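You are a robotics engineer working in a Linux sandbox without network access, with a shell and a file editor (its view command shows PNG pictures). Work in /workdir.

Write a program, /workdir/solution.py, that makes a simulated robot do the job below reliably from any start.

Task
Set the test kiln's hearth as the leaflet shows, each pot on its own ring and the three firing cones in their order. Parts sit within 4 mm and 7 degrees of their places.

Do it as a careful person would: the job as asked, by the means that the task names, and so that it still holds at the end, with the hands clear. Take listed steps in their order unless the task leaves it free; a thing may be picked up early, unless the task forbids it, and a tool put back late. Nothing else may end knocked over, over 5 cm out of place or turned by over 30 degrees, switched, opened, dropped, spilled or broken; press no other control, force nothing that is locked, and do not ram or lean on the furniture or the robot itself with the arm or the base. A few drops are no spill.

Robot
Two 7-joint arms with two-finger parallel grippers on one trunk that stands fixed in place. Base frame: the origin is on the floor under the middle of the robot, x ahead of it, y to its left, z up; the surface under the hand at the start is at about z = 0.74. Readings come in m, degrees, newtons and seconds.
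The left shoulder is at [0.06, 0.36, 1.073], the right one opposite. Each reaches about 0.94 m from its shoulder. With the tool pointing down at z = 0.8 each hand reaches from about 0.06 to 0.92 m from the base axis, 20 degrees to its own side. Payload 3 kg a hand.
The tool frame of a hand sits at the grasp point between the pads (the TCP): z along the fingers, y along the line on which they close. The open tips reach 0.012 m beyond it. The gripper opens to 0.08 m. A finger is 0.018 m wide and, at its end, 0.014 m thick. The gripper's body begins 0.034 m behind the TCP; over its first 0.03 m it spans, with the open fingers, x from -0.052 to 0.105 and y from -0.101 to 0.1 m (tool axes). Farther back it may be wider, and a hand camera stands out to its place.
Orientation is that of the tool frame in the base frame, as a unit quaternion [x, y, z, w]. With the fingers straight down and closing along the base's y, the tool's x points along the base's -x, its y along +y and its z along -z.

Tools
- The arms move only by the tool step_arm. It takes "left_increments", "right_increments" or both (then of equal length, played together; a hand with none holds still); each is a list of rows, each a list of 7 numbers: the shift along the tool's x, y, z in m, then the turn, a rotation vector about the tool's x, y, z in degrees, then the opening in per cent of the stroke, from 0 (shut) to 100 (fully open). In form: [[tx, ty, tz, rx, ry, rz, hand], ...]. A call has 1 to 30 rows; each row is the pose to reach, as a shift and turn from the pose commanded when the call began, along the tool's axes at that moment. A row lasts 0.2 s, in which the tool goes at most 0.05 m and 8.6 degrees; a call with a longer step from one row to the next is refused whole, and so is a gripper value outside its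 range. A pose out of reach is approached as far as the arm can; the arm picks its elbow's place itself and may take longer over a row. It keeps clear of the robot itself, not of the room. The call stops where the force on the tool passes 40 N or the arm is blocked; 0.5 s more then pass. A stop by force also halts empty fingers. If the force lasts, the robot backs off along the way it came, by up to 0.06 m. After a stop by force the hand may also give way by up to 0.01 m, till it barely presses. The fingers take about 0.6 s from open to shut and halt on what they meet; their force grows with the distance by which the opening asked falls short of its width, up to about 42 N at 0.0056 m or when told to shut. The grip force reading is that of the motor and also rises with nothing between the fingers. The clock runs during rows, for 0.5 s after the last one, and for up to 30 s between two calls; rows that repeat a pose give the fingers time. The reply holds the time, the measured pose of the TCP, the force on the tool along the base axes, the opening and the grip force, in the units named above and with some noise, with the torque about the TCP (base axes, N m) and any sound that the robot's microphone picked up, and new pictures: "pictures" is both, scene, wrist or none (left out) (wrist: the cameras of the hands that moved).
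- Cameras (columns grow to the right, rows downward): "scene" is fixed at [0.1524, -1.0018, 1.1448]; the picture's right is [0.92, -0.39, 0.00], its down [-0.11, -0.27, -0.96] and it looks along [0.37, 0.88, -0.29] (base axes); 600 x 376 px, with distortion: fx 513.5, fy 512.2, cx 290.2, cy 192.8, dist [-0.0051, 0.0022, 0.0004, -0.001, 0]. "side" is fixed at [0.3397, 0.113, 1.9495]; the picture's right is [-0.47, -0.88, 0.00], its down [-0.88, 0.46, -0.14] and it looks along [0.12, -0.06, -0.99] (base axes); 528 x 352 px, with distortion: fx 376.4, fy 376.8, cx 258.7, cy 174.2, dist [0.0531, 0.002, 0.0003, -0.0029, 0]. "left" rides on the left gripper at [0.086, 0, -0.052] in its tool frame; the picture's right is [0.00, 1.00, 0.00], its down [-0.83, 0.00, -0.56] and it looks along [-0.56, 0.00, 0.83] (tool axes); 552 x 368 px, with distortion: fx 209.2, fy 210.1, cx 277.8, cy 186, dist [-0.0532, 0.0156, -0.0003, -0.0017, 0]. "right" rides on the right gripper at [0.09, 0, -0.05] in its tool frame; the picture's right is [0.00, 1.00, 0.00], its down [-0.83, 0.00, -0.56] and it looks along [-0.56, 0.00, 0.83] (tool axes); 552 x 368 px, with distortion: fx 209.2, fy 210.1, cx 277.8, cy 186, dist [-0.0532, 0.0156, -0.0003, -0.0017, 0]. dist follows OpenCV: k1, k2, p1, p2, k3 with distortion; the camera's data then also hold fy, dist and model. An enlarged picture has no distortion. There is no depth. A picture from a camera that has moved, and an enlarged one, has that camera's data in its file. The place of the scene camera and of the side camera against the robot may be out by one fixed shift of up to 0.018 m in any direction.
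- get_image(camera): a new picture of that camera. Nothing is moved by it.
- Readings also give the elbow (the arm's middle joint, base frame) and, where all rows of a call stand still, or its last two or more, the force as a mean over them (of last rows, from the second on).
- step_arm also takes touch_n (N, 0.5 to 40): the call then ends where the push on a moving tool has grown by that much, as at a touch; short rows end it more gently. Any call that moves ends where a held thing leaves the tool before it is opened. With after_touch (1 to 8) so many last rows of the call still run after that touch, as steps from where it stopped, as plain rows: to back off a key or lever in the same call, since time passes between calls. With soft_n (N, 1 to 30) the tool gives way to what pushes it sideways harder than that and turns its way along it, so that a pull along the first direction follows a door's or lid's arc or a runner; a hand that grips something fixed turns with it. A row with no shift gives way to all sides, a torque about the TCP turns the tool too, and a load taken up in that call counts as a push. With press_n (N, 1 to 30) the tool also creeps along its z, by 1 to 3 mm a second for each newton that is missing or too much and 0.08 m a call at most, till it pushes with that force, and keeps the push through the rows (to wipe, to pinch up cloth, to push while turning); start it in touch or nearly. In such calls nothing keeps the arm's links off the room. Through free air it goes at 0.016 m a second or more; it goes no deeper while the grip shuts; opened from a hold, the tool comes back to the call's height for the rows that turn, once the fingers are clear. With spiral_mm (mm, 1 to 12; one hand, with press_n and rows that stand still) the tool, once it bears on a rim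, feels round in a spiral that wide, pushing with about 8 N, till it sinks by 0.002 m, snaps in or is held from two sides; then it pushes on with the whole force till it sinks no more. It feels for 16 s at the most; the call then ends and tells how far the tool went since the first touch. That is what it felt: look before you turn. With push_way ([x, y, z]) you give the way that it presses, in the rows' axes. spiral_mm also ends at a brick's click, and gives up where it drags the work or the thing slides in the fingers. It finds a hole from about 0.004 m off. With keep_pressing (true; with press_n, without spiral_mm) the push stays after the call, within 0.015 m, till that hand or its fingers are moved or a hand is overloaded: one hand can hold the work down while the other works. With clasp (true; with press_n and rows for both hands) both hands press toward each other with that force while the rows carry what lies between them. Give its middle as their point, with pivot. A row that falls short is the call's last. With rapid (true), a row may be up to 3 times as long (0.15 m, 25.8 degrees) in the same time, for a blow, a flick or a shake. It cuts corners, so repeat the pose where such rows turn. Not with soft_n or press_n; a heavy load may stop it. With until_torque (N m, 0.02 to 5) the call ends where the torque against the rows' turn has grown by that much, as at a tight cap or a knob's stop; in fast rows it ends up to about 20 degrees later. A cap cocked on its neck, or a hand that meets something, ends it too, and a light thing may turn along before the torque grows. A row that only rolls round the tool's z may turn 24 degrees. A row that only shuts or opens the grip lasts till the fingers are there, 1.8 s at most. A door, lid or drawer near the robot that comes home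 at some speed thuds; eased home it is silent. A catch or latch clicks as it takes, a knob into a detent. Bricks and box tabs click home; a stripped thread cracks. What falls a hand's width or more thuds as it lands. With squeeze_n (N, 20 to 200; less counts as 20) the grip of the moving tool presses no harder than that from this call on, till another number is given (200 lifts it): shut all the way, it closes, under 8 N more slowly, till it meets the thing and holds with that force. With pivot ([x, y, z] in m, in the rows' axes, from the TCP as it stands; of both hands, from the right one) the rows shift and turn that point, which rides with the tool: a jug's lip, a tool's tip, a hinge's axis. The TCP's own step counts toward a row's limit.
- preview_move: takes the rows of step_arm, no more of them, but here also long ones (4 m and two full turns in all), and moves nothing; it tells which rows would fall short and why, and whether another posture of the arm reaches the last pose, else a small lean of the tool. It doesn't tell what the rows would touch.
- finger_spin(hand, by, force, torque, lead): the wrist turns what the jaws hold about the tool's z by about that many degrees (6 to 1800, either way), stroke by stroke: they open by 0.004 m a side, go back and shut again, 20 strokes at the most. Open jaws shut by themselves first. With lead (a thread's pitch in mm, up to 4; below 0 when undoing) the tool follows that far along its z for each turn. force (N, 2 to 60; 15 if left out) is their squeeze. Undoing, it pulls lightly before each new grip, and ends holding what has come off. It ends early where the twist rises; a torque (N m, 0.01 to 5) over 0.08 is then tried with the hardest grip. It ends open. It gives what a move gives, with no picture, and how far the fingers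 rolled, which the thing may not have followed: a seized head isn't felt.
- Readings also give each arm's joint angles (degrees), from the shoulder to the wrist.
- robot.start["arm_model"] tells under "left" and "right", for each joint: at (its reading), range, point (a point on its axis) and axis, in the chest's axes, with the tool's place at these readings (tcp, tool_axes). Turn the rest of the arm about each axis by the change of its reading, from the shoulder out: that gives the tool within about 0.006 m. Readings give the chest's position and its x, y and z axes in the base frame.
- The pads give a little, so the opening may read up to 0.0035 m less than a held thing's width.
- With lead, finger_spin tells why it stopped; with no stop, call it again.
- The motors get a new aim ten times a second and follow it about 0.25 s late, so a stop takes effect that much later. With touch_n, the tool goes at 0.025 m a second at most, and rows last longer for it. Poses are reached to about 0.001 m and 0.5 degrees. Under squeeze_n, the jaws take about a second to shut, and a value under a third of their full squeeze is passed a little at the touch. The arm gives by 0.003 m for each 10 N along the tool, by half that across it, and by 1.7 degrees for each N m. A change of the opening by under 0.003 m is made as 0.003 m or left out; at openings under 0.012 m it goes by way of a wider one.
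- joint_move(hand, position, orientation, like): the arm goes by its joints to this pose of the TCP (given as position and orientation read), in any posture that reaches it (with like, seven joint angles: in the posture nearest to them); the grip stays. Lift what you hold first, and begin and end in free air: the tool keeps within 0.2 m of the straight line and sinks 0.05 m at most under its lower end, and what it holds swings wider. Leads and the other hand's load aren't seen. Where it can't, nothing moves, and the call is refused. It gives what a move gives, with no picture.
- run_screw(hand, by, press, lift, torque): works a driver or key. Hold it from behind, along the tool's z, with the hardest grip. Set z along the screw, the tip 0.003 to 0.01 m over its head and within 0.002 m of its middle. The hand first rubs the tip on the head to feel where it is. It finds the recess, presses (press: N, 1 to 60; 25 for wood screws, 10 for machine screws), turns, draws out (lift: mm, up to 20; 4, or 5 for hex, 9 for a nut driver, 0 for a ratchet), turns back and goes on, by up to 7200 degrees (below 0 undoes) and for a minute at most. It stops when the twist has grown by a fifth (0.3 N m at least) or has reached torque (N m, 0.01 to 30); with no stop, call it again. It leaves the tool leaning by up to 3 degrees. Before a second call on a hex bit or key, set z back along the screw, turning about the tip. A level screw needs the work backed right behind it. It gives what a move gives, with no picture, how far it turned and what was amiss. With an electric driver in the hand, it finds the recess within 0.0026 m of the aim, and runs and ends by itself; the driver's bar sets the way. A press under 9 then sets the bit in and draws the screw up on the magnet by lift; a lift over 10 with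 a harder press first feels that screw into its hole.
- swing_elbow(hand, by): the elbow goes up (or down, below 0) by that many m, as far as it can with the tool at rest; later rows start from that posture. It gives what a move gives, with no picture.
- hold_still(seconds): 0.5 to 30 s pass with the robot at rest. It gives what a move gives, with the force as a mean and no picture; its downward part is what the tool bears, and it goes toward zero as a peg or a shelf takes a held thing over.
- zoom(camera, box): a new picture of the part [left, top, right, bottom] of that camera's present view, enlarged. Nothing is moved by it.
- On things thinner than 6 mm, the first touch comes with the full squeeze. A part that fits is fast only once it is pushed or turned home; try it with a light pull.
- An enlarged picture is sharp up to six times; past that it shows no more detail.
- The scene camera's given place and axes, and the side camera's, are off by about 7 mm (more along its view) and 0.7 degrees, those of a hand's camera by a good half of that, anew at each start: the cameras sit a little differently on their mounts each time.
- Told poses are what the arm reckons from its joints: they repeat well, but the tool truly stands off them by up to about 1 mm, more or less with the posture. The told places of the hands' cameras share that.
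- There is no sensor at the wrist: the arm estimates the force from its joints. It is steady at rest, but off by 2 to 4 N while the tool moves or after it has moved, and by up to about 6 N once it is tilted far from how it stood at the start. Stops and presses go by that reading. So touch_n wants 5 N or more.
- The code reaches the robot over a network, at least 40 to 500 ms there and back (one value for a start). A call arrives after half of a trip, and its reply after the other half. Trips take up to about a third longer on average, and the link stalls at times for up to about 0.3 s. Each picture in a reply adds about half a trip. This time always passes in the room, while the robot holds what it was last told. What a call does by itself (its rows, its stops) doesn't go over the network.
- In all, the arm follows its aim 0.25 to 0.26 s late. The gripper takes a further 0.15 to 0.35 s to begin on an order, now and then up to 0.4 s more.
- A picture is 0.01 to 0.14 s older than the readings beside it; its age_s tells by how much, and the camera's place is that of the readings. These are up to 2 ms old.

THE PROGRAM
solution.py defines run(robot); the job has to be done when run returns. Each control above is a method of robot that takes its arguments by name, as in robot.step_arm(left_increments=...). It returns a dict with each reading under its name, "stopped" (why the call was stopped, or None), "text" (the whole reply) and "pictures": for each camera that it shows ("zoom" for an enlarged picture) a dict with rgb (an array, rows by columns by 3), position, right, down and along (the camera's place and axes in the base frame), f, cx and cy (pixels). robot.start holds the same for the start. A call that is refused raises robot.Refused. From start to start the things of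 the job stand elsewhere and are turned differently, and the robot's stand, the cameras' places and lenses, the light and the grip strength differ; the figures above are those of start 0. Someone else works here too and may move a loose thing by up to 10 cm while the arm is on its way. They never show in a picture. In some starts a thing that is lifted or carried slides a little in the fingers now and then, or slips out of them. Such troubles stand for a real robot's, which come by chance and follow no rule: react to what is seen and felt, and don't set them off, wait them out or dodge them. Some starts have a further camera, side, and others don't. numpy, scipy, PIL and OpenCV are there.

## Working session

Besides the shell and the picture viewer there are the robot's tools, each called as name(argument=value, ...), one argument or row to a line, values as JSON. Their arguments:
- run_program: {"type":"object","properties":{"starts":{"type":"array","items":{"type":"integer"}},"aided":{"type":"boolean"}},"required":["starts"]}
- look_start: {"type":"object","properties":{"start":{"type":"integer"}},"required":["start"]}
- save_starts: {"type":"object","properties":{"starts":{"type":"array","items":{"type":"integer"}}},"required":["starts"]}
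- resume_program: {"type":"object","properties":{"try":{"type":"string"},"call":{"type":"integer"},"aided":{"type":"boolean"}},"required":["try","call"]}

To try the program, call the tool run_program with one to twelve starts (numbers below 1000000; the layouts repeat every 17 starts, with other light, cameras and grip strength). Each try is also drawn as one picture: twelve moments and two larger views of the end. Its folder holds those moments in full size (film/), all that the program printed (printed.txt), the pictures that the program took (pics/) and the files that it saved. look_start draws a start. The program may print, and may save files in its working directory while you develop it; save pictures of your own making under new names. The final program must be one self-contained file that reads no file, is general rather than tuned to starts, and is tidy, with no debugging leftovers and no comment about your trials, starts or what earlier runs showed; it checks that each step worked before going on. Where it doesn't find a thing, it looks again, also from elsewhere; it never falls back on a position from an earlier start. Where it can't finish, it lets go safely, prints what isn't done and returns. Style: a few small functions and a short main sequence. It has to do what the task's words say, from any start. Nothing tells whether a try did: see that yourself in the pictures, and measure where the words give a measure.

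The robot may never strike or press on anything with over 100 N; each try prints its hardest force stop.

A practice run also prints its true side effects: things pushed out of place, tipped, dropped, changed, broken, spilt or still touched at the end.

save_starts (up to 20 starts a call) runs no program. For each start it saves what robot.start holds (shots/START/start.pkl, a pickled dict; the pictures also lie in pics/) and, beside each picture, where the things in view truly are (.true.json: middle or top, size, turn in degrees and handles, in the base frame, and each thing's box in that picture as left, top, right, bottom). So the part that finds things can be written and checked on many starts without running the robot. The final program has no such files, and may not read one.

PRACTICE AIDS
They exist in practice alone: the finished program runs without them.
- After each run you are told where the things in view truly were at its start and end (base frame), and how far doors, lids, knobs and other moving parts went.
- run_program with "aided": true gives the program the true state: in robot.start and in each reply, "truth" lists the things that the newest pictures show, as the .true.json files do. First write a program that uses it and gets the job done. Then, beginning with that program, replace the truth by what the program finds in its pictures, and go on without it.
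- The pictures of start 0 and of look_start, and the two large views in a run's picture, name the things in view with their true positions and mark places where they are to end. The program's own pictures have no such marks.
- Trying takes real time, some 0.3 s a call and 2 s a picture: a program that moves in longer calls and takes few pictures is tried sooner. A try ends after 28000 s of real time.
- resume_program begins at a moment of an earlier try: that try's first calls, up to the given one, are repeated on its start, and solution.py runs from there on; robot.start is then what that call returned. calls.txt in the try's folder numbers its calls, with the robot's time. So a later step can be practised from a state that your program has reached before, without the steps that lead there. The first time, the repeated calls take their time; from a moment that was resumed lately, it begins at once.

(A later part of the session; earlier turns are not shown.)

```bash
cd /workdir; ls; wc -l src/*.py; cat src/a_model.py src/b_vision.py
```

```text
__pycache__
dev
pics
runs
shots
solution.py
src
start0
  195 src/a_model.py
  307 src/b_vision.py
  195 src/c_arm.py
  228 src/d_plan.py
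  102 src/e_survey.py
  155 src/f_work.py
  375 src/g_parts.py
   13 src/z_main.py
 1570 total
"""Sets the test kiln's hearth: props, pots, shelves, cone holder and cones, in the leaflet's order."""
import itertools
from contextlib import contextmanager, suppress
from dataclasses import dataclass, field, replace
from functools import cache

import cv2
import numpy as np
from scipy.ndimage import gaussian_filter1d
from scipy.optimize import least_squares
from scipy.spatial.transform import Rotation

MM = 0.001
BENCH = 0.74
UP = np.array([0.0, 0.0, 1.0])


def turn(axis, degrees):
    return Rotation.from_euler(axis, degrees, degrees=True).as_matrix()


def spin(vector):
    return Rotation.from_rotvec(vector).as_matrix()


def unit(vector):
    return vector / (np.linalg.norm(vector) + 1e-12)


def wrap(angle, period=360):
    return (angle + period / 2) % period - period / 2


def compass(count):
    angles = np.arange(count) * 2 * np.pi / count
    return np.c_[np.cos(angles), np.sin(angles)]


def oblong(half_x, half_y):
    return np.array([(half_x, half_y), (-half_x, half_y), (-half_x, -half_y), (half_x, -half_y)], float)


def circle(x, y, radius):
    return (x, y) + radius * compass(32)


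def border(x, y, half_x, half_y):
    corners = (x, y) + oblong(half_x, half_y)
    return np.concatenate([np.linspace(a, b, 12, endpoint=False) for a, b in zip(corners, np.roll(corners, -1, 0))])


# ---------------------------------------------------------------- the parts

@dataclass(eq=False)
class Shape:
    """A stack of cross-sections (height, scale of the corners, rounding radius), in mm."""
    sections: list
    corners: np.ndarray = field(default_factory=lambda: np.zeros((1, 2)))
    period: int = 0                                # the turn after which it looks the same; 0 if round
    rims: list = field(default_factory=list)       # edges on its top face
    lines: list = field(default_factory=list)      # lines painted on its top face
    holes: list = field(default_factory=list)      # where other parts go into it

    def __post_init__(self):
        ways = compass(48)
        outermost = self.corners[np.argmax(ways @ self.corners.T, 1)]
        self.loops = MM * np.array([np.c_[scale * outermost + radius * ways, np.full(len(ways), z)]
                                    for z, scale, radius in self.sections])
        self.height, self.flat = self.loops[-1, 0, 2], self.period >= 180
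        self.radius = np.linalg.norm(self.loops[..., :2], axis=2).max()

    def tilted(self, degrees, roll=0):
        """Its pose on level ground when it is tipped by that much, with its middle over the origin."""
        axes = turn('y', -degrees) @ turn('z', roll)
        return Pose(-axes[:, 2] * (1, 1, 0) * self.height / 2 - (self.loops @ axes[2]).min() * UP, axes)


def prop_shape(body):
    return Shape([(0, 0, 15), (body - 1.4, 0, 15), (body, 0, 6.5), (body + 13.6, 0, 6.5), (body + 18.7, 0, 4)])


def slab(half_x, half_y, height, period, rims=(), lines=(), holes=()):
    return Shape([(0, 1, 0), (height, 1, 0)], oblong(half_x, half_y), period, rims, lines, holes)


PINS = [(60, -78), (60, 78), (-60, 0)]
BACK_RING, LEFT_RING, RIGHT_RING = RINGS = [(46, 0), (-44, 64), (-44, -64)]
JAR_RING, HOLDER_FRAME = (-22, 50), (0, -40)
CONE_HOLES, CONE_COLOURS = [(0, 26), (0, 0), (0, -26)], ('pink', 'yellow', 'green')
RACK_HOLES = [(0, 46.8), (0, 0), (0, -46.8)]
CONE_FOOT = 5 * MM

RING_LINES = [circle(*ring, 25.2) for ring in RINGS]
SHELF_RIMS = [circle(*pin, 8) for pin in PINS] + [border(0, 0, 82, 100)]
HEARTH = slab(100, 114, 40, 360, lines=RING_LINES)
MIDDLE_SHELF = slab(82, 100, 8, 360, SHELF_RIMS, RING_LINES)
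TOP_SHELF = slab(82, 100, 8, 360, SHELF_RIMS, [circle(*JAR_RING, 25.2), border(*HOLDER_FRAME, 19.45, 41.4)])
HOLDER = slab(16, 39, 18, 180, [circle(*hole, 9.64) for hole in CONE_HOLES] + [border(0, 0, 16, 39)], holes=CONE_HOLES)
RACK = slab(17, 65, 18, 180, [circle(*hole, 10.2) for hole in RACK_HOLES] + [border(0, 0, 17, 65)], holes=RACK_HOLES)
STAND = slab(41, 50, 35, 180)
TALL_PROP, SHORT_PROP = prop_shape(88), prop_shape(60)
BOTTLE = Shape([(0, 9.2, 8.1), (9, 12.4, 6.3), (42.7, 12.4, 6.3), (46, 10.5, 7.7), (62.7, 0, 8.7), (68.2, 0, 8.7),
                (74.7, 0, 10.5), (76, 0, 9.6)], oblong(1, 1), 90)
CUP = Shape([(0, 0, 17.7), (15.5, 0, 23.3), (23, 0, 24.3), (46, 0, 24.9)], rims=[circle(0, 0, 24.9), circle(0, 0, 20.7)])
JAR = Shape([(0, 0, 18.9), (14.3, 0, 23.9), (29.9, 0, 23.9), (38, 0, 20.9)], rims=[circle(0, 0, 17.1)], holes=[(0, 0)])
LID = Shape([(0, 0, 15), (7.2, 0, 15), (7.2, 0, 22.9), (9.5, 0, 22.9), (13, 0, 6.5), (26, 0, 6.5)])
CONE = Shape([(0, 9.2, 0), (60, 3.2, 0)], compass(3), 120)

# Log colour against the bench's blue: (red - green, green - blue, brightness), then the spread of each.
COLOURS = {
    'bench': ((0.00, 0.00, -0.1), (0.05, 0.05, 0.45)),
    'white': ((0.22, 0.22, 0.2), (0.04, 0.04, 0.60)),
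    'brick': ((0.29, 0.30, 0.4), (0.04, 0.04, 0.45)),
    'tan': ((0.31, 0.39, 0.0), (0.06, 0.06, 0.50)),
    'brown': ((0.57, 0.58, -0.5), (0.10, 0.13, 0.45)),
    'black': ((0.50, 0.30, -1.35), (0.12, 0.11, 0.28)),
    'shade': ((0.35, 0.12, -1.9), (0.25, 0.12, 0.25)),
    'green': ((-0.09, 0.42, -0.25), (0.08, 0.12, 0.55)),
    'blue': ((-0.17, -0.22, -0.5), (0.07, 0.07, 0.50)),
    'red': ((1.10, 0.45, -1.0), (0.22, 0.15, 0.55)),
    'yellow': ((0.44, 1.00, -0.5), (0.12, 0.25, 0.65)),
    'pink': ((0.62, 0.13, -0.15), (0.12, 0.07, 0.40)),
}
ALSO_LOOKS = {'tan': {'brick': 0.6}, 'brick': {'tan': 0.6}, 'white': {'brick': 0.3}, 'black': {'shade': 0.8},
              'brown': {'black': 0.4, 'shade': 0.4}, 'red': {'shade': 0.5, 'black': 0.2}, 'yellow': {'shade': 0.4}}


@dataclass(eq=False)
class Pose:
    at: np.ndarray = field(default_factory=lambda: np.zeros(3))
    axes: np.ndarray = field(default_factory=lambda: np.eye(3))

    def __matmul__(self, other):
        return Pose(self.world(other.at), self.axes @ other.axes)

    def __add__(self, shift):
        return Pose(self.at + shift, self.axes)

    def inverse(self):
        return Pose(-self.at @ self.axes, self.axes.T)

    def world(self, points):
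        return self.at + points @ self.axes.T

    @property
    def upright(self):
        return self.axes[2, 2] > 0.99

    @property
    def fallen(self):
        return self.axes[2, 2] < 0.6

    @property
    def yaw(self):
        return np.degrees(np.arctan2(self.axes[1, 0], self.axes[0, 0]))


@dataclass(eq=False)
class Thing(Pose):
    """A part; its place is the middle of its underside."""
    name: str = ''
    shape: Shape = None
    colour: str = ''

    @property
    def middle(self):
        return self.spot((0, 0), self.shape.height / 2)

    @property
    def shelf(self):
        return self.shape in (MIDDLE_SHELF, TOP_SHELF)

    @property
    def points(self):
        return self.world(self.shape.loops.reshape(-1, 3))

    def spot(self, xy, z=None):
        """A point given in mm on its top face (or at the height z), in the base frame."""
        return self.world(np.array([xy[0] * MM, xy[1] * MM, self.shape.height if z is None else z]))

    def moved(self, pose):
        return Thing(pose.at, pose.axes, self.name, self.shape, self.colour)

    def set(self, pose):
        self.at, self.axes = pose.at, pose.axes


def part(name, shape, colour):
    return Thing(name=name, shape=shape, colour=colour)


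def turned(axis, degrees):
    return Pose(axes=turn(axis, degrees))


# ---------------------------------------------------------------- seeing

SEARCH_YAWS = {0: [0], 90: range(0, 90, 15), 120: range(0, 120, 15), 180: range(-90, 90, 6), 360: range(-45, 46, 3)}


@dataclass
class Lens:
    """What is learnt about a hand's camera, for all its pictures."""
    mount: np.ndarray = field(default_factory=lambda: np.zeros(9))         # its shift and turn, and its arm's offset
    bench: np.ndarray = None                                               # the tone in which it shows the bench


class View:
    """A hand camera's picture."""

    def __init__(self, picture, lens, hand_parts):
        self.picture, self.lens, self.mount, self.hand_parts = picture, lens, lens.mount, hand_parts
        u, _, v = np.linalg.svd(np.array([picture['right'], picture['down'], picture['along']], float).T)
        self.told_axes = u @ v
        self.rgb = cv2.GaussianBlur(picture['rgb'].astype(np.float32), (0, 0), 0.7)
        self.likeness = {}

    @property
    def eye(self):
        return self.picture['position'] + self.told_axes @ self.mount[:3] + self.mount[6:]

    def project(self, points):
        local = (points - self.eye) @ (self.told_axes @ spin(self.mount[3:6]))
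        x, y = (np.clip(local[..., k] / np.maximum(local[..., 2], 1e-3), -4, 4) for k in (0, 1))
        k1, k2, p1, p2, _ = self.picture.get('dist', [0] * 5)
        r = np.minimum(x * x + y * y, 3)
        gain = 1 + k1 * r + k2 * r * r
        x, y = x * gain + 2 * p1 * x * y + p2 * (r + 2 * x * x), y * gain + p1 * (r + 2 * y * y) + 2 * p2 * x * y
        f = self.picture['f']
        return np.stack([self.picture['cx'] + f * x, self.picture['cy'] + self.picture.get('fy', f) * y], -1)

    def scale(self, point):
        """Pixels per metre at that point."""
        return self.picture['f'] / max((point - self.eye) @ self.told_axes[:, 2], 0.02)

    def clear(self, things=()):
        """1 where neither the hand nor one of these things is in the way."""
        mask = np.ones(self.rgb.shape[:2], np.float32)
        for solid in self.hand_parts + [thing.world(pair) for thing in things for pair in frusta(thing.shape)]:
            cv2.fillConvexPoly(mask, cv2.convexHull(self.project(solid).round().astype(np.int32)), 0)
        return cv2.erode(mask, np.ones((3, 3)))

    def like(self, colour):
        """How likely each pixel is to have that colour."""
        if not self.likeness:
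            r, g, b = np.log(self.rgb + 12).transpose(2, 0, 1)
            tone = np.dstack([r - g, g - b, (r + g + b) / 3])
            if self.lens.bench is None:
                blueness = -tone[..., 0] - tone[..., 1]
                self.lens.bench = np.median(tone[np.abs(blueness - np.percentile(blueness, 92)) < 0.05], 0)
            tone -= self.lens.bench
            odds = {name: np.exp(-0.5 * (((tone - mean) / spread) ** 2).sum(2)) for name, (mean, spread) in COLOURS.items()}
            total = sum(odds.values()) + 1e-3
            for name, value in odds.items():
                value = value + sum(weight * odds[other] for other, weight in ALSO_LOOKS.get(name, {}).items())
                self.likeness[name] = (value / total).astype(np.float32)
            line = cv2.morphologyEx(g, cv2.MORPH_BLACKHAT, np.ones((7, 7)))
            self.likeness['line'] = np.clip(line / 0.15, 0, 1)
        return self.likeness[colour]

    def coloured(self, thing, colour, known):
        """The share of that colour in the picture where the thing should be; nan if it is mostly out of sight."""
        hiding = [other for other in known if hides(other, thing, self)]
        shown = self.clear(hiding) - self.clear(hiding + [thing])
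        whole = cv2.contourArea(cv2.convexHull(self.project(thing.points).astype(np.float32)))
        return (self.like(colour) * shown).sum() / shown.sum() if shown.sum() > 0.4 * whole + 30 else np.nan


def frusta(shape):
    return [np.r_[low, high] for low, high in zip(shape.loops, shape.loops[1:])]


def sample(image, pixels):
    return cv2.remap(image, pixels.astype(np.float32), None, cv2.INTER_LINEAR) if pixels.size else pixels[..., 0]


def plan_view(views, masks, colour, grid, z):
    """The views laid over each other on the plane at height z: the colour's summed likeness and the number of views."""
    points = np.dstack([grid, np.full(grid.shape[:2], z)])
    total = sum(sample(np.dstack([view.like(colour) * mask, mask]), view.project(points)) for view, mask in zip(views, masks))
    return total[..., 0], total[..., 1]


def cuts(thing):
    """Level cuts through the thing: the height of each and its outline about the thing's place."""
    loops = thing.shape.loops
    starts, ends = (thing.world(np.r_[along, around].reshape(-1, 3))
                    for along, around in ((loops[:-1], loops), (loops[1:], np.roll(loops, 1, 1))))
    low, high = np.sort([starts[:, 2], ends[:, 2]], 0)
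    shares = [0.999] if thing.shape.flat and thing.upright else [0.08, 0.3, 0.5, 0.72, 0.94]
    for z in low.min() + (high.max() - low.min()) * np.array(shares):
        a, b = (points[(low < z) & (z <= high)] for points in (starts, ends))
        crossings = a + (b - a) * ((z - a[:, 2]) / (b - a)[:, 2])[:, None]
        yield z, cv2.convexHull((crossings - thing.at)[:, :2].astype(np.float32))[:, 0]


def stencils(thing, cut, yaw, cell, half):
    """Patterns (colour, sign, cells) that the thing leaves in the plan view at the height of that cut."""
    def drawn(loops, width):
        cells = np.zeros((2 * half + 1,) * 2, np.float32)
        for loop in loops:
            corners = [(16 * (half + (loop @ turn('z', yaw)[:2, :2].T)[:, ::-1] / cell)).round().astype(np.int32)]
            cv2.polylines(cells, corners, True, 1, width, shift=4) if width else cv2.fillPoly(cells, corners, 1, shift=4)
        return cells
    shape, inside = thing.shape, drawn([cut], 0)
    around = cv2.dilate(inside, cv2.getStructuringElement(cv2.MORPH_ELLIPSE, (int(0.016 / cell) | 1,) * 2)) - inside
    if shape in (HOLDER, RACK) and thing.upright:
        holes = drawn([MM * rim for rim in shape.rims[:3]], 0)
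        return [(thing.colour, 1, inside - holes), (thing.colour, -0.5, around), (thing.colour, -0.5, holes)]
    patterns = [(thing.colour, 1, inside), (thing.colour, -0.7, around)]
    if shape.lines:
        patterns += [('line', 2, drawn([MM * line for line in shape.lines], 2)), ('line', -2, inside)]
    return patterns


def search(thing, views, span, known=(), cell=0.003):
    """Slides and turns the thing on its level, within span. Returns where it best explains the views' colours."""
    levels, foot = list(cuts(thing)), thing.points[:, 2].min()
    known = [other for other in known if not (thing.shape is CONE and other.shape.holes)]
    masks = [view.clear([other for other in known if other.points[:, 2].max() > foot + 0.002]) for view in views]
    half = int((max(np.linalg.norm(cut, axis=1).max() for _, cut in levels) + 0.012) / cell)
    xs, ys = (thing.at[k] + cell * np.arange(-n, n + 1) for k, n in enumerate((np.array(span) / cell).astype(int) + half))
    grid = np.stack(np.meshgrid(xs, ys, indexing='ij'), -1)
    places = grid[half:-half, half:-half]
    places = np.dstack([places, np.full(places.shape[:2], thing.at[2])])
    yaws = SEARCH_YAWS[thing.shape.period] if thing.upright else range(0, 360, 12)
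    scores = np.zeros((len(yaws), *places.shape[:2]))
    for z, cut in levels:
        plans = {colour: plan_view(views, masks, colour, grid, z) for colour in [thing.colour] + ['line'] * bool(thing.shape.lines)}
        for k, yaw in enumerate(yaws):
            for colour, sign, cells in stencils(thing, cut, yaw, cell, half):
                likeness, seen = (cv2.matchTemplate(layer, cells / cells.sum(), cv2.TM_CCORR) for layer in plans[colour])
                scores[k] += sign * likeness / (seen + 0.15) / len(levels)
    for other in known:
        scores[:, gaps(places + 0.003 * UP, other) < 0.002] = -1
    found = []
    while len(found) < 5 and scores.max() > (0.45 * found[0][0] if found else 0.03):
        k, i, j = np.unravel_index(scores.argmax(), scores.shape)
        found.append((scores[k, i, j], thing.moved(Pose(places[i, j], turn('z', yaws[k]) @ thing.axes))))
        scores[:, np.linalg.norm(places - places[i, j], axis=2) < 0.016] = -1
    return found


def find(thing, poses, views, span, known=()):
    """Sets the thing to where colours and edges show it, resting as in one of the poses and within span of it.
    A block whose holes are seen counts for more than its outline alone. Returns whether there is such a place."""
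    guesses = [(0.7 * score + 0.25 * (pose.upright and thing.shape.flat), guess)
               for pose in poses for score, guess in search(thing.moved(pose), views, span, known)]
    best = 0
    for merit, guess in sorted(guesses, key=lambda guess: -guess[0])[:6 + len(poses)]:
        square = np.isclose(guess.axes[2, 2], round(guess.axes[2, 2]))        # it stands or lies flat, and doesn't lean
        share = fit(guess, views, None if square else (5, 5, 4, 10, 10, 10), known)
        if share > 0.55 and merit + 0.1 * square + share > best:
            best = merit + 0.1 * square + share
            thing.set(guess)
    return best


def gaps(points, thing):
    """How far each point is from the thing and from the space under it."""
    local = (points - thing.at) @ thing.axes
    corner = np.abs(thing.shape.loops[..., :2]).max((0, 1))
    if thing.shape.flat:
        aside = np.linalg.norm(np.maximum(np.abs(local[..., :2]) - corner, 0), axis=-1)
    else:
        aside = np.maximum(np.linalg.norm(local[..., :2], axis=-1) - thing.shape.radius, 0)
    return np.hypot(aside, np.maximum(local[..., 2] - thing.shape.height, 0))


def outline(thing, view):
    """Points of the thing (in its own frame) that lie on its silhouette, with the picture's normals there."""
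    solids = frusta(thing.shape)
    step = min(view.scale(thing.at) * 0.002 * (1 + 20 * thing.shape.radius), 25)
    hulls, points, normals, owners = [], [], [], []
    for k, solid in enumerate(solids):
        pixels = view.project(thing.world(solid)).astype(np.float32)
        order = cv2.convexHull(pixels, returnPoints=False)[:, 0]
        order = np.r_[order, order[0]]
        hulls.append(pixels[order])
        sides = np.diff(hulls[-1], axis=0)
        run = np.r_[0, np.cumsum(np.linalg.norm(sides, axis=1))]
        stops = np.arange(step / 2, run[-1], step)
        side = sides[np.searchsorted(run, stops) - 1]
        points.append(np.stack([np.interp(stops, run, solid[order, axis]) for axis in range(3)], 1))
        normals.append(np.c_[side[:, 1], -side[:, 0]] / np.linalg.norm(side, axis=1)[:, None])
        owners += [k] * len(stops)
    points, normals = np.concatenate(points), np.concatenate(normals)
    pixels = view.project(thing.world(points)) + 0.5 * normals
    shown = [all(k == owner or cv2.pointPolygonTest(hull, tuple(pixel), False) < 0 for k, hull in enumerate(hulls))
             for pixel, owner in zip(pixels, owners)]
    return points[shown], normals[shown]


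def features(thing, view):
    """Silhouette, rims and painted lines: points in the thing's frame, normals in the picture, and which are lines."""
    shape, eye, loops = thing.shape, thing.inverse().world(view.eye), []
    if thing.upright or eye[2] > shape.height:
        loops = [np.c_[MM * loop, np.full(len(loop), shape.height)] for loop in (*shape.rims, *shape.lines)]
    elif eye[2] < 0 and not shape.period:
        loops = shape.loops[:1]
    from_above = shape.flat and thing.upright and eye[2] > 0.085
    found = [] if from_above else [(*outline(thing, view), False)]
    for k, points in enumerate(loops):
        pixels = view.project(thing.world(points))
        along = np.roll(pixels, -1, 0) - np.roll(pixels, 1, 0)
        normals = np.c_[along[:, 1], -along[:, 0]] / (np.linalg.norm(along, axis=1)[:, None] + 1e-9)
        found.append((points, normals, k >= len(loops) - len(shape.lines)))
    return (np.concatenate([f[0] for f in found]), np.concatenate([f[1] for f in found]),
            np.concatenate([np.full(len(f[0]), f[2]) for f in found]))


class Trace:
    """How strongly the picture shows an edge or a line at each offset across each of a thing's features."""

    def __init__(self, thing, view, mask, reach, floor=0):
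        points, normals, painted = features(thing, view)
        pixels = view.project(thing.world(points))
        seen = (sample(mask, pixels[None])[0] > 0.99) & (thing.world(points)[:, 2] > floor)
        self.view, self.points, self.normals, self.pixels = view, points[seen], normals[seen], pixels[seen]
        self.scale = view.scale(thing.world(points.mean(0)) if len(points) else thing.at)
        self.offsets = np.arange(-1, 1.001, 1 / 40) * (reach + 4 / self.scale)
        self.strength = np.zeros((seen.sum(), len(self.offsets)))
        if seen.any():
            colours = sample(view.rgb, self.pixels[:, None] + self.scale * self.offsets[:, None] * self.normals[:, None])
            pitch = self.offsets[1] - self.offsets[0]
            blur = max(0.8 / self.scale, reach / 12)
            slope = gaussian_filter1d(colours, blur / pitch, axis=1, order=1) * blur / pitch
            grey = slope.mean(2, keepdims=True)
            edge = np.linalg.norm(grey + 2.5 * (slope - grey), axis=2)
            blur = max(blur, 0.0007) / pitch
            line = gaussian_filter1d(colours[..., 1], blur, axis=1) - gaussian_filter1d(colours[..., 1], 2.5 * blur, axis=1)
            contrast = np.where(painted[seen, None], np.maximum(-line, 0), edge) / (colours.mean((1, 2))[:, None] + 30)
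            self.strength = contrast / (contrast + 0.05)

    def shifts(self, thing):
        """How far each feature has moved across itself, in metres, if the thing is there."""
        return ((self.view.project(thing.world(self.points)) - self.pixels) * self.normals).sum(1) / self.scale

    def score(self, shifts):
        index = np.rint((shifts - self.offsets[0]) / (self.offsets[1] - self.offsets[0])).astype(int)
        return self.strength[np.arange(len(self.points)), np.clip(index, 0, len(self.offsets) - 1)].sum(-1)

    def peaks(self):
        """The offset of the strongest near edge of each feature, and its strength."""
        rows = np.arange(len(self.points))
        crest = (self.strength > np.roll(self.strength, 1, 1)) & (self.strength >= np.roll(self.strength, -1, 1))
        merit = (self.strength * crest * np.exp(-2 * (self.offsets / self.offsets[-1]) ** 2))[:, 1:-1]
        k = merit.argmax(1) + 1
        before, top, after = (self.strength[rows, k + j] for j in (-1, 0, 1))
        between = np.clip(0.5 * (before - after) / np.minimum(before - 2 * top + after, -1e-9), -1, 1)
        return self.offsets[k] + between * (self.offsets[1] - self.offsets[0]), top * crest[rows, k]


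def nudged(thing, twist, frame):
    """The thing after a small shift and turn in that frame."""
    return thing.moved(frame @ Pose(twist[:3], spin(twist[3:])) @ frame.inverse() @ thing)


def fit(thing, views, play, known=(), frame=None):
    """Lays the thing's edges on those in the views. play bounds the shift (mm) and turn (degrees) about the
    frame's axes; without it, the thing stays on its level. Returns the share of its features that were found."""
    frame, level = frame or Pose(thing.middle), None if play else thing.at[2]
    play = play or (5, 5, 1, 0, 0, 10 * bool(thing.shape.period or not thing.upright))
    play = np.r_[MM * np.array(play[:3], float), np.radians(play[3:])]
    masks = [view.clear([other for other in known if hides(other, thing, view)]) for view in views]
    floor = max((other.spot((0, 0))[2] - 0.001 for other in known if other.shape.holes and not gaps(thing.at, other)), default=0)
    draws = np.random.default_rng(0).uniform(-1, 1, (3000, 6))
    lever = thing.shape.radius if thing.upright else thing.shape.height / 2
    state, share = np.zeros(6), 0
    for width in (1, 0.3, 0.1, 0, 0, 0):
        here = nudged(thing, state * play, frame)
        reach = max(1.2 * width * (play[:3].max() + play[3:].max() * lever), 0.001)
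        traces = [trace for trace in (Trace(here, view, mask, reach, floor) for view, mask in zip(views, masks)) if len(trace.points)]
        if sum(len(trace.points) for trace in traces) < 12:
            return 0
        slopes = [np.array([trace.shifts(nudged(thing, (state + 0.01 * unit) * play, frame)) for unit in np.eye(6)]) / 0.01
                  for trace in traces]
        if width:
            tries = width * draws
            scores = sum(trace.score(tries @ slope) for trace, slope in zip(traces, slopes))
            state = state + tries[np.argmax(scores * (1 - 0.03 * ((state + tries) ** 2 * (play > 0)).sum(1)))]
            continue
        offsets, strength = (np.concatenate(part) for part in zip(*(trace.peaks() for trace in traces)))
        noise = np.concatenate([np.full(len(trace.points), 0.0002 + 0.3 / trace.scale) for trace in traces])
        slope, step = np.concatenate(slopes, 1).T / noise[:, None], np.zeros(6)
        for _ in range(5):
            misfit = offsets / noise - slope @ step
            weights = strength / (1 + misfit ** 2)
            step = np.linalg.solve(slope.T * weights @ slope + 4 * np.eye(6), slope.T * weights @ (offsets / noise) - 4 * state)
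        state, share = state + step, np.mean((np.abs(misfit) < 2) & (strength > 0.25))
    seen = nudged(thing, state * play, frame)
    thing.set(seen + (level - seen.at[2]) * UP if level else seen)
    return share


def hides(other, thing, view):
    """Whether the other thing may stand between the camera and the thing."""
    nearer = np.linalg.norm((other.at - view.eye)[:2]) < np.linalg.norm((thing.at - view.eye)[:2]) + 0.02
    own, its = thing.points[:, 2], other.points[:, 2]
    return its.min() > max(own.max() - 0.015, own.min() + 0.002) or (nearer and its.max() > own.min() + 0.02)
```

```bash
cd /workdir; cat src/c_arm.py src/d_plan.py
```

```text
# ---------------------------------------------------------------- moving

DOWN = np.diag([-1.0, 1.0, -1.0])
SIDES = {'left': 1, 'right': -1}
WIDE_OPEN = 0.08
UPPER_ARM, FOREARM = 0.327, 0.393


class Trouble(Exception):
    """A step did not work."""


class Blocked(Trouble):
    """An arm met something on its way."""

    def __init__(self, arm, pose, how):
        super().__init__(f'the {arm.side} arm {how}')
        self.arm, self.pose = arm, pose


class OutOfReach(Blocked):
    """An arm's joints don't take it to a pose."""


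class Lost(Trouble):
    """A part is not where it was thought to be."""

    def __init__(self, thing, how):
        super().__init__(f'the {thing.name} {how}')
        self.thing = thing


def pointing(at, yaw=0, lean=0):
    """A tool pose with the fingers down, turned by yaw and leaning toward that yaw."""
    return Pose(np.array(at, float), turn('z', yaw) @ turn('y', -lean) @ DOWN)


def alike(one, other, metres, degrees):
    return np.linalg.norm(one.at - other.at) < metres and np.trace(one.axes.T @ other.axes) > 1 + 2 * np.cos(np.radians(degrees))


def block(xs, ys, zs):
    return MM * np.array(list(itertools.product(xs, ys, zs)), float)


def hand_outline(opening):
    """Convex solids in the tool frame that cover what a hand's camera sees of its own hand."""
    half = opening / 2 / MM
    solids = [block((-30, 30), (-104, 104), (-44, -34))]
    for s in (1, -1):
        solids.append(block((-10, 10), (s * (half - 1), s * (half + 16)), (-7, 13)))
        solids.append(np.r_[block((-11, 11), (s * (half + 3), s * (half + 18)), [-6]),
                            block((-13, 13), (s * half, s * (half + 29)), (-36, -22))])
    return solids


class Arm:
    def __init__(self, robot, side):
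        self.robot, self.side, self.sign = robot, side, SIDES[side]
        self.reading = robot.start
        self.shoulder = np.array(robot.start['chest position']) + robot.start['arm_model'][side]['point'][0]
        self.grip, self.load = WIDE_OPEN, None
        self.lens = Lens()
        camera, back = robot.start['pictures'][side], self.pose.inverse()
        self.camera = dict(camera, position=back.world(np.array(camera['position'])),
                           **{key: back.axes @ camera[key] for key in ('right', 'down', 'along')})

    @property
    def pose(self):
        return Pose(self.reading[self.side + '_position'] + self.lens.mount[6:],
                    Rotation.from_quat(self.reading[self.side + '_orientation']).as_matrix())

    @property
    def opening(self):
        return self.reading[self.side + '_opening']

    def bearing(self, at):
        return np.degrees(np.arctan2(*(at - self.shoulder)[1::-1]))

    def forearm(self, pose):
        """With the tool at this pose and the elbow up: the wrist joint's place, the way back along the forearm,
        and the way to the side on which the forearm runs past the wrist."""
        along = pose.axes[:, 2]
        flange = pose.at - 0.207 * along
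        back = direct = unit(self.shoulder - flange)
        for _ in range(2):
            way = back + 0.3 * direct
            inward = unit(way - way @ along * along)
            wrist = flange + 0.088 * inward
            line, span = unit(self.shoulder - wrist), np.linalg.norm(self.shoulder - wrist)
            rise = np.arccos(min((span ** 2 + FOREARM ** 2 - UPPER_ARM ** 2) / (2 * span * FOREARM), 1)) + 0.21
            back = np.cos(rise) * line + np.sin(rise) * unit(UP - line[2] * line)
        return wrist, back, self.sign * np.cross(inward, along)

    def stretch(self, pose):
        """The distance from shoulder to wrist."""
        return np.linalg.norm(self.forearm(pose)[0] - self.shoulder)

    def twist(self, pose):
        """How far the last joint is turned from the middle of its range."""
        x, y, _ = pose.inverse().world(self.forearm(pose)[0])
        return wrap(self.sign * np.degrees(np.arctan2(y, x)) + 45)

    def unwound(self, pose):
        """The pose as (x, y, z, tilt about x, tilt about y, yaw), the yaw counted within the wrist's range."""
        axis = np.cross(pose.axes[:, 2], UP)
        tilt = unit(axis) * np.arctan2(np.linalg.norm(axis), -pose.axes[2, 2])
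        ahead = spin(-tilt) @ -pose.axes[:, 0]
        middle = self.bearing(pose.at) + self.sign * (self.twist(pose) - 45)
        return np.r_[pose.at, np.degrees(tilt[:2]), middle + wrap(np.degrees(np.arctan2(ahead[1], ahead[0])) - middle)]

    def between(self, start, end, step):
        """Poses from start to end, at most step (m) apart and turning the way that the wrist allows."""
        a, b = self.unwound(start), self.unwound(end)
        count = int(max(np.linalg.norm((b - a)[:3]) / step, (np.linalg.norm((b - a)[3:5]) + abs(b - a)[5]) / min(7, 300 * step)))
        return [Pose(x[:3], spin(np.r_[np.radians(x[3:5]), 0]) @ turn('z', x[5]) @ DOWN) for x in np.linspace(a, b, count + 2)[1:]]

    def rows(self, poses, grips):
        """The poses as steps from here, their turns counted on past half a round."""
        rows, last = [], np.zeros(3)
        for step, grip in zip((self.pose.inverse() @ pose for pose in poses), grips):
            short = Rotation.from_matrix(step.axes).as_rotvec(degrees=True)
            last = min(short, short - 360 * unit(short), key=lambda way: np.linalg.norm(way - last))
            rows.append(np.r_[step.at, last, min(grip / 0.0008, 100)].tolist())
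        return {self.side + '_increments': rows}

    def follow(self, poses, grips, **options):
        """Runs through the poses, one a row, with the load following. Only a touch that is felt for may end it early."""
        for first in range(0, len(poses), 24):
            start, rows, self.grip = self.pose, poses[first:first + 24], grips[first:first + 24][-1]
            self.reading = self.robot.step_arm(**self.rows(rows, grips[first:]), **options)
            stopped, load = self.reading['stopped'] or '', self.load
            if load:
                load.set(self.pose @ start.inverse() @ load)
                if self.opening < 0.002 or 'left the tool' in stopped:
                    self.load = None
                    raise Lost(load, 'slipped from the fingers')
            if stopped and 'touch_n' not in options:
                raise Blocked(self, self.pose, 'was ' + stopped)
            if stopped:
                return
            if not alike(self.pose, rows[-1], 0.015, 6):
                raise OutOfReach(self, poses[-1], 'fell short')

    def go(self, *stops, grip=None, step=0.04, **options):
        """Goes in straight lines through the stops."""
        path = [self.pose]
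        for stop in stops:
            path += self.between(path[-1], stop, step)
        self.follow(path[1:] + path[-1:], [self.grip if grip is None else grip] * len(path), **options)

    def settle(self, pose, within):
        """Comes down to the pose, again from a little higher while the hand ends up beside it."""
        for _ in range(4):
            self.go(pose + 0.005 * UP, pose, step=0.004, touch_n=7)
            if self.reading['stopped'] or np.linalg.norm((self.pose.at - pose.at)[:2]) < within:
                return

    def straighten(self):
        """Brings the elbow back into the upright plane through the hand, which stays where it is."""
        joints, bearing = self.reading[self.side + '_joint angles'], self.bearing(self.pose.at)
        if max(abs(joints[2]), abs(joints[4])) > 7:
            like = [-self.sign * bearing, -27, 0, 145, 0, 62, self.twist(self.pose) - 45]
            self.reading = self.robot.joint_move(hand=self.side, position=self.reading[self.side + '_position'],
                                                 orientation=self.reading[self.side + '_orientation'], like=like)

    def set_grip(self, opening, **options):
        """Opens or shuts the fingers, and goes on with that if a jolt halts them."""
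        self.load = None
        for _ in range(3):
            with suppress(Blocked):
                return self.follow([self.pose] * 3, [opening] * 3, **options)

    def can_reach(self, *stops):
        path = [self.pose]
        for stop in stops:
            path += self.between(path[-1], stop, 0.04)[::-12][::-1]
        try:
            return 'short' not in self.robot.preview_move(**self.rows(path[1:], [self.grip] * len(path)))['text']
        except self.robot.Refused:
            return True

    def look(self, at=None, radius=None):
        """A picture from this hand; enlarged, if given a place and the radius to be shown around it."""
        hand = [self.pose.world(solid) for solid in hand_outline(self.opening)]
        if at is None:
            return View(self.robot.get_image(camera=self.side)['pictures'][self.side], self.lens, hand)
        own, local = View(self.camera, self.lens, []), self.pose.inverse().world(at)
        size = np.array(self.camera['rgb'].shape[1::-1])
        half = size / 2 * np.clip(2 * radius * own.scale(local) / size[1], 1 / 6, 1)
        middle = np.clip(own.project(local), half, size - half)
        box = [int(edge) for edge in np.r_[middle - half, middle + half]]
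        return View(self.robot.zoom(camera=self.side, box=box)['pictures']['zoom'], self.lens, hand)


# ---------------------------------------------------------------- keeping clear

CELL, CORNER, CELLS = 0.0025, np.array([0.05, -1.0]), (560, 800)
MARGINS = {0.003: np.inf, 0.006: 4, 0.010: 2, 0.016: 1}           # the cost of coming that close to something


def shell(xs, ys, zs):
    points = block(xs, ys, zs)
    return points[((points == points.min(0)) | (points == points.max(0))).any(1)]


BALL = np.array([(*(np.cos(rise) * way), np.sin(rise)) for rise in np.radians([-80, -60, -40, -20, 0]) for way in compass(14)])
FOREARM_BALLS = MM * np.array([(0, -5, 66), (0, 40, 66), (0, 80, 66), (50, 82, 58), (100, 82, 55), (150, 70, 60),
                               (200, 35, 72), (250, 0, 75)])        # back from the wrist, aside, radius
PALM = np.r_[shell((-26, -13, 0, 13, 26), range(-90, 91, 9), (-34, -48, -62, -78, -95)),
             block((-24, -12, 0, 12, 24), (-101, 101), (-40, -52, -66, -80)),
             shell((-53, -40), (-16, -5, 5, 16), (-42, -55, -70)),
             block(range(36, 80, 9), (-6, 6), [-50]),
             shell(range(76, 117, 10), (-19, -6, 6, 19), range(-78, -35, 14)),
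             [(*(0.058 * way), z) for way in compass(28) for z in np.arange(-0.26, -0.115, 0.02)]]


@cache
def finger_points(opening):
    half = opening / 2 / MM
    return np.concatenate([block((-9, -3, 3, 9), s * (half + np.array(ys)), [z]) for s in (1, -1) for z, ys in (
        (12, (0, 7, 14)), (4, (0, 15)), (-4, (0, 16)), (-12, (6, 21)), (-20, (10, 19, 27)), (-28, (10, 27)))])


def arm_points(arm, pose):
    """Points on the palm, the wrist and the underside of the forearm."""
    wrist, back, aside = arm.forearm(pose)
    balls = wrist + FOREARM_BALLS[:, :2] @ (back, aside)
    return np.r_[pose.world(PALM), (balls[:, None] + FOREARM_BALLS[:, 2, None, None] * BALL).reshape(-1, 3)]


def surface(thing):
    """Points all over the thing, for clearance."""
    loops = thing.shape.loops
    if thing.shape.flat:
        return thing.world(shell(*np.linspace(loops.min((0, 1)), loops.max((0, 1)), 12).T / MM))
    return thing.world(np.linspace(loops[:-1, ::3], loops[1:, ::3], 7).reshape(-1, 3))


def disc(radius, cell=CELL):
    return cv2.getStructuringElement(cv2.MORPH_ELLIPSE, (2 * round(radius / cell) + 1,) * 2)


class Relief:
    """The heights of the room and of the things in it, widened by each of the margins."""

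    def __init__(self, room, things):
        heights = np.zeros(CELLS, np.float32)
        for solid in sorted((thing.world(pair) for thing in things for pair in frusta(thing.shape)), key=lambda s: s[:, 2].max()):
            corners = (16 * (solid[:, :2] - CORNER)[:, ::-1] / CELL).round().astype(np.int32)
            cv2.fillConvexPoly(heights, cv2.convexHull(corners), solid[:, 2].max(), shift=4)
        self.widened = {margin: cv2.dilate(np.maximum(heights, room), disc(margin - CELL / 2)) for margin in MARGINS}

    def depth(self, points, margin):
        """How far the deepest of the points lies under the relief."""
        i, j = np.clip(np.rint((points[:, :2] - CORNER) / CELL), 0, np.array(CELLS) - 1).astype(int).T
        return (self.widened[margin][i, j] - points[:, 2]).max()

    def cost(self, arm, pose, opening):
        """How awkward the pose is for the arm; infinite if it is out of reach or touches something."""
        fingers = pose.world(finger_points(opening))
        if self.depth(fingers, min(MARGINS)) > -0.001 or np.linalg.norm(pose.at - 0.207 * pose.axes[:, 2] - arm.shoulder) > 0.8:
            return np.inf
        stretch, twist = arm.stretch(pose), abs(arm.twist(pose))
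        if stretch > 0.712 or twist > 146:
            return np.inf
        cost = 100 * max(stretch - 0.68, 0) + 2 * max(stretch - 0.5, 0) + 0.03 * max(twist - 110, 0) + 0.002 * twist
        for points, headroom in ((arm_points(arm, pose), 1), (fingers, 0)):
            cost += next((price for margin, price in MARGINS.items() if self.depth(points, margin) > -headroom * margin - 0.001), 0)
        return cost


# ---------------------------------------------------------------- choosing grasps

@dataclass
class Grip:
    tips: float                    # height of the finger tips on the part
    width: float                   # of the part there
    spare: float                   # how much wider the fingers open to take it
    yaws: tuple = (0,)             # of the hand against the part
    centre: tuple = (0, 0)         # between the fingers
    cost: float = 0
    roll: float = 0                # of the hand about its own axis


def endwise(length, radius):
    """A grip on both ends of a fallen part, that far from its axis."""
    return Grip(length / 2 - 0.0085, length, 0.012, centre=(radius, 0), cost=5, roll=90)


ANY_SIDE = tuple(range(0, 90, 15))
GRIPS = {
    TALL_PROP: [Grip(0.066, 0.030, 0.022)],
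    SHORT_PROP: [Grip(0.038, 0.030, 0.022), Grip(0.046, 0.030, 0.012, cost=3)],
    BOTTLE: [Grip(0.062, 0.018, 0.022, ANY_SIDE), Grip(0.066, 0.018, 0.014, ANY_SIDE, cost=3)],
    CUP: [Grip(0.028, 0.048, 0.018), Grip(0.034, 0.048, 0.010, cost=3)],
    JAR: [Grip(0.012, 0.047, 0.018), Grip(0.019, 0.047, 0.010, cost=3)],
    LID: [Grip(0.0145, 0.013, 0.022)],
    HOLDER: [Grip(0.005, 0.0315, 0.018, (90,)),
             *(Grip(0.009, 0.0315, 0.010, (90,), (0, y), 2 + 100 * abs(y)) for y in (0, 0.022, -0.022)),
             *(Grip(0.010, 0.0775, 0.0025, (0,), (x, 0), 9 + 200 * abs(x)) for x in (0, 0.008, -0.008))],
    CONE: [Grip(0.027, 0.0084, 0.012, (90, 270), (0.0014, 0)), Grip(0.039, 0.0072, 0.012, (90, 270), (0.0012, 0), 3)],
}
FALLEN_GRIPS = {
    TALL_PROP: [Grip(0.060, 0.030, 0.016), Grip(0.060, 0.030, 0.006, cost=3), Grip(0.030, 0.030, 0.010, cost=2),
                Grip(0.004, 0.030, 0.010, cost=4), Grip(0.090, 0.013, 0.006, cost=5)],
    SHORT_PROP: [Grip(0.037, 0.030, 0.016), Grip(0.037, 0.030, 0.006, cost=3), Grip(0.006, 0.030, 0.010, cost=3),
                 Grip(0.062, 0.013, 0.006, cost=4), endwise(0.0593, 0.017)],
    BOTTLE: [Grip(0.059, 0.018, 0.018, ANY_SIDE), Grip(0.020, 0.037, 0.012, cost=2)],
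    CUP: [Grip(0.024, 0.048, 0.016), Grip(0.024, 0.048, 0.006, cost=3), endwise(0.046, 0.0175)],
    JAR: [Grip(0.014, 0.047, 0.016), Grip(0.014, 0.047, 0.006, cost=3), endwise(0.038, 0.016)],
    LID: [Grip(-0.003, 0.0455, 0.014)],
    HOLDER: [Grip(-0.001, 0.0775, 0.0025, centre=(0.004, 0))],
    CONE: [Grip(0.028, 0.007, 0.016, centre=(0.0095, 0))],
}
RIGHTS = {TALL_PROP: 8, SHORT_PROP: 12, BOTTLE: 15, CUP: 26, JAR: 30, LID: 56, HOLDER: 40, CONE: 4}    # tilts from which it drops onto its foot
LEANS = (0, 8, -12, 16, 24, -24, 32, -36, 40)
SIDE_LEANS = sorted((sign * lean for lean in range(34, 150, 8) for sign in (-1, 1)), key=lambda lean: abs(abs(lean) - 66))
ENGAGES = {TALL_PROP: 0.012, SHORT_PROP: 0.011, LID: 0.007, CONE: 0.013}        # how far it slides onto a pin or into a hole


@dataclass
class Plan:
    cost: float
    arm: Arm
    grip: Grip
    pick: Pose             # the tool in the part's frame when it is taken
    place: Pose            # the tool in the goal's frame when it is let go

    @property
    def sideways(self):
        return self.pick.axes[2, 2] > -0.6


def holding(grip, yaw, lean):
    """The tool in the part's frame, with the middle of the pads on the part's axis."""
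    tool = pointing((*grip.centre, grip.tips + 0.0085 * np.abs(turn('y', lean)[0]).sum()), yaw, lean)
    return tool @ Pose(-0.0035 * UP, turn('z', grip.roll))


def easiest(arm, relief, pose, holds, opening):
    """The cheapest of the holds on a part in that pose, with its cost. The fingers should close on a level."""
    costs = [relief.cost(arm, tool, opening) + 6 * abs(tool.axes[2, 1]) for tool in (pose @ hold for hold in holds)]
    return min(costs), holds[np.argmin(costs)]


def plans(arms, relief, thing, goal):
    """The ways to take the thing and set it on the goal, best first. A fallen thing is taken from the side."""
    rolls = [turned('z', angle) for angle in range(0, 360, thing.shape.period or 15)]
    plumb = goal.inverse() @ Pose(thing.moved(goal).middle)
    ends, found = rolls if goal.fallen else [plumb @ roll @ plumb.inverse() for roll in rolls], []
    grips, leans = (FALLEN_GRIPS[thing.shape], SIDE_LEANS) if thing.fallen else (GRIPS[thing.shape], LEANS)
    for grip, lean, arm in itertools.product(grips, leans, arms):
        awkward = grip.cost + 0.08 * abs(abs(lean) - abs(leans[0])) + 0.5 * (lean < 0)
        if sum(plan.cost < awkward for plan in found) > 3 or (grip.roll and abs(lean) != 90):
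            continue
        for yaw in grip.yaws:
            hold = holding(grip, yaw + 180 * (thing.fallen and lean > 0), lean)
            if hold.inverse().world(thing.shape.loops)[..., 2].min() < -0.031:             # it would meet the palm
                continue
            picking, pick = easiest(arm, relief, thing, [roll @ hold for roll in rolls], grip.width + grip.spare)
            if picking < np.inf:
                placing, place = easiest(arm, relief, goal, [end @ hold for end in ends], grip.width + min(grip.spare, 0.012))
                if placing < np.inf:
                    found.append(Plan(awkward + picking + placing, arm, grip, pick, place))
    return sorted(found, key=lambda plan: plan.cost)


@dataclass
class ShelfPlan:
    cost: float
    arm: Arm
    slant: float           # of the fingers, away from the robot
    hold: Pose             # the tool in the shelf's frame
    lane: np.ndarray = None        # points that the hand and the shelf sweep over


def hinged(y, degrees):
    """A turn about the line along x that runs through this y."""
    return Pose(np.array([0, y, 0])) @ turned('x', degrees) @ Pose(np.array([0, -y, 0]))


def shelf_holding(side, slant, offset):
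    """The tool in a shelf's frame: level, with the finger tips 22 mm in from the edge at that side."""
    axes = turn('x', -90 * side) @ turn('y', -slant) @ DOWN
    return Pose(np.array([offset, side * 0.078, 0.004]) - 0.012 * axes[:, 2], axes)


def levering(shelf, plan):
    """Tool poses and openings that bring one finger under the shelf's edge and lever it up on its stand."""
    side, steeper, path = plan.arm.sign, 0.16 * plan.slant, []
    for lifted, slope, opening, back in ((0, 42, 0.08, 0.045), (0, 42, 0.08, 0), (5, 38, 0.066, 0), (10, 33, 0.047, 0),
                                         (15, 28, 0.03, 0), (21, 22, 0.016, 0)):
        early = 1 - lifted / 21
        tool = plan.hold + (0, -side * (0.007 - MM * steeper * early), opening / 2 - 0.004) + -back * plan.hold.axes[:, 2]
        path.append((shelf @ hinged(-0.05 * side, side * lifted) @ hinged(0.1 * side, side * (slope + steeper * early - lifted)) @ tool, opening))
    return path


def landing(goal, side):
    """The shelf resting on the far prop, its held edge still a little high so that the palm clears the hearth."""
    return goal @ hinged(-0.078 * side, 3.5 * side)


def leaving(goal, plan):
    """Tool poses and openings that let the shelf down and draw the fingers off it."""
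    side = plan.arm.sign
    tilted = goal @ hinged(0.1 * side, 12 * side) @ plan.hold + 0.008 * UP
    return [(pose, 0.038) for pose in (landing(goal, side) @ plan.hold, tilted, tilted + -0.035 * tilted.axes[:, 2])]


def shelf_plans(arm, room, things, shelf, goal):
    """The ways to take the shelf by its outer edge and lay it on the goal, best first."""
    relief, found = Relief(np.where(room > BENCH + 0.01, room, 0), things), []
    for slant, offset in itertools.product((0, 10, 18, 26, 34, 42), (-0.008, 0.004, 0.016)):
        plan = ShelfPlan(0.1 * slant + 50 * abs(offset - 0.004), arm, slant, shelf_holding(arm.sign, slant, offset))
        paths = levering(shelf, plan), leaving(goal, plan)
        plan.cost += sum(max(relief.cost(arm, pose, opening) for pose, opening in path) for path in paths)
        if plan.cost < np.inf:
            swept = [np.r_[arm_points(arm, pose), pose.world(finger_points(opening))] for pose, opening in sum(paths, [])]
            plan.lane = np.concatenate(swept + [shelf.world(block(range(-87, 88, 6), range(-110, 111, 10), [-25]))])
            found.append(plan)
    return sorted(found, key=lambda plan: plan.cost)
```

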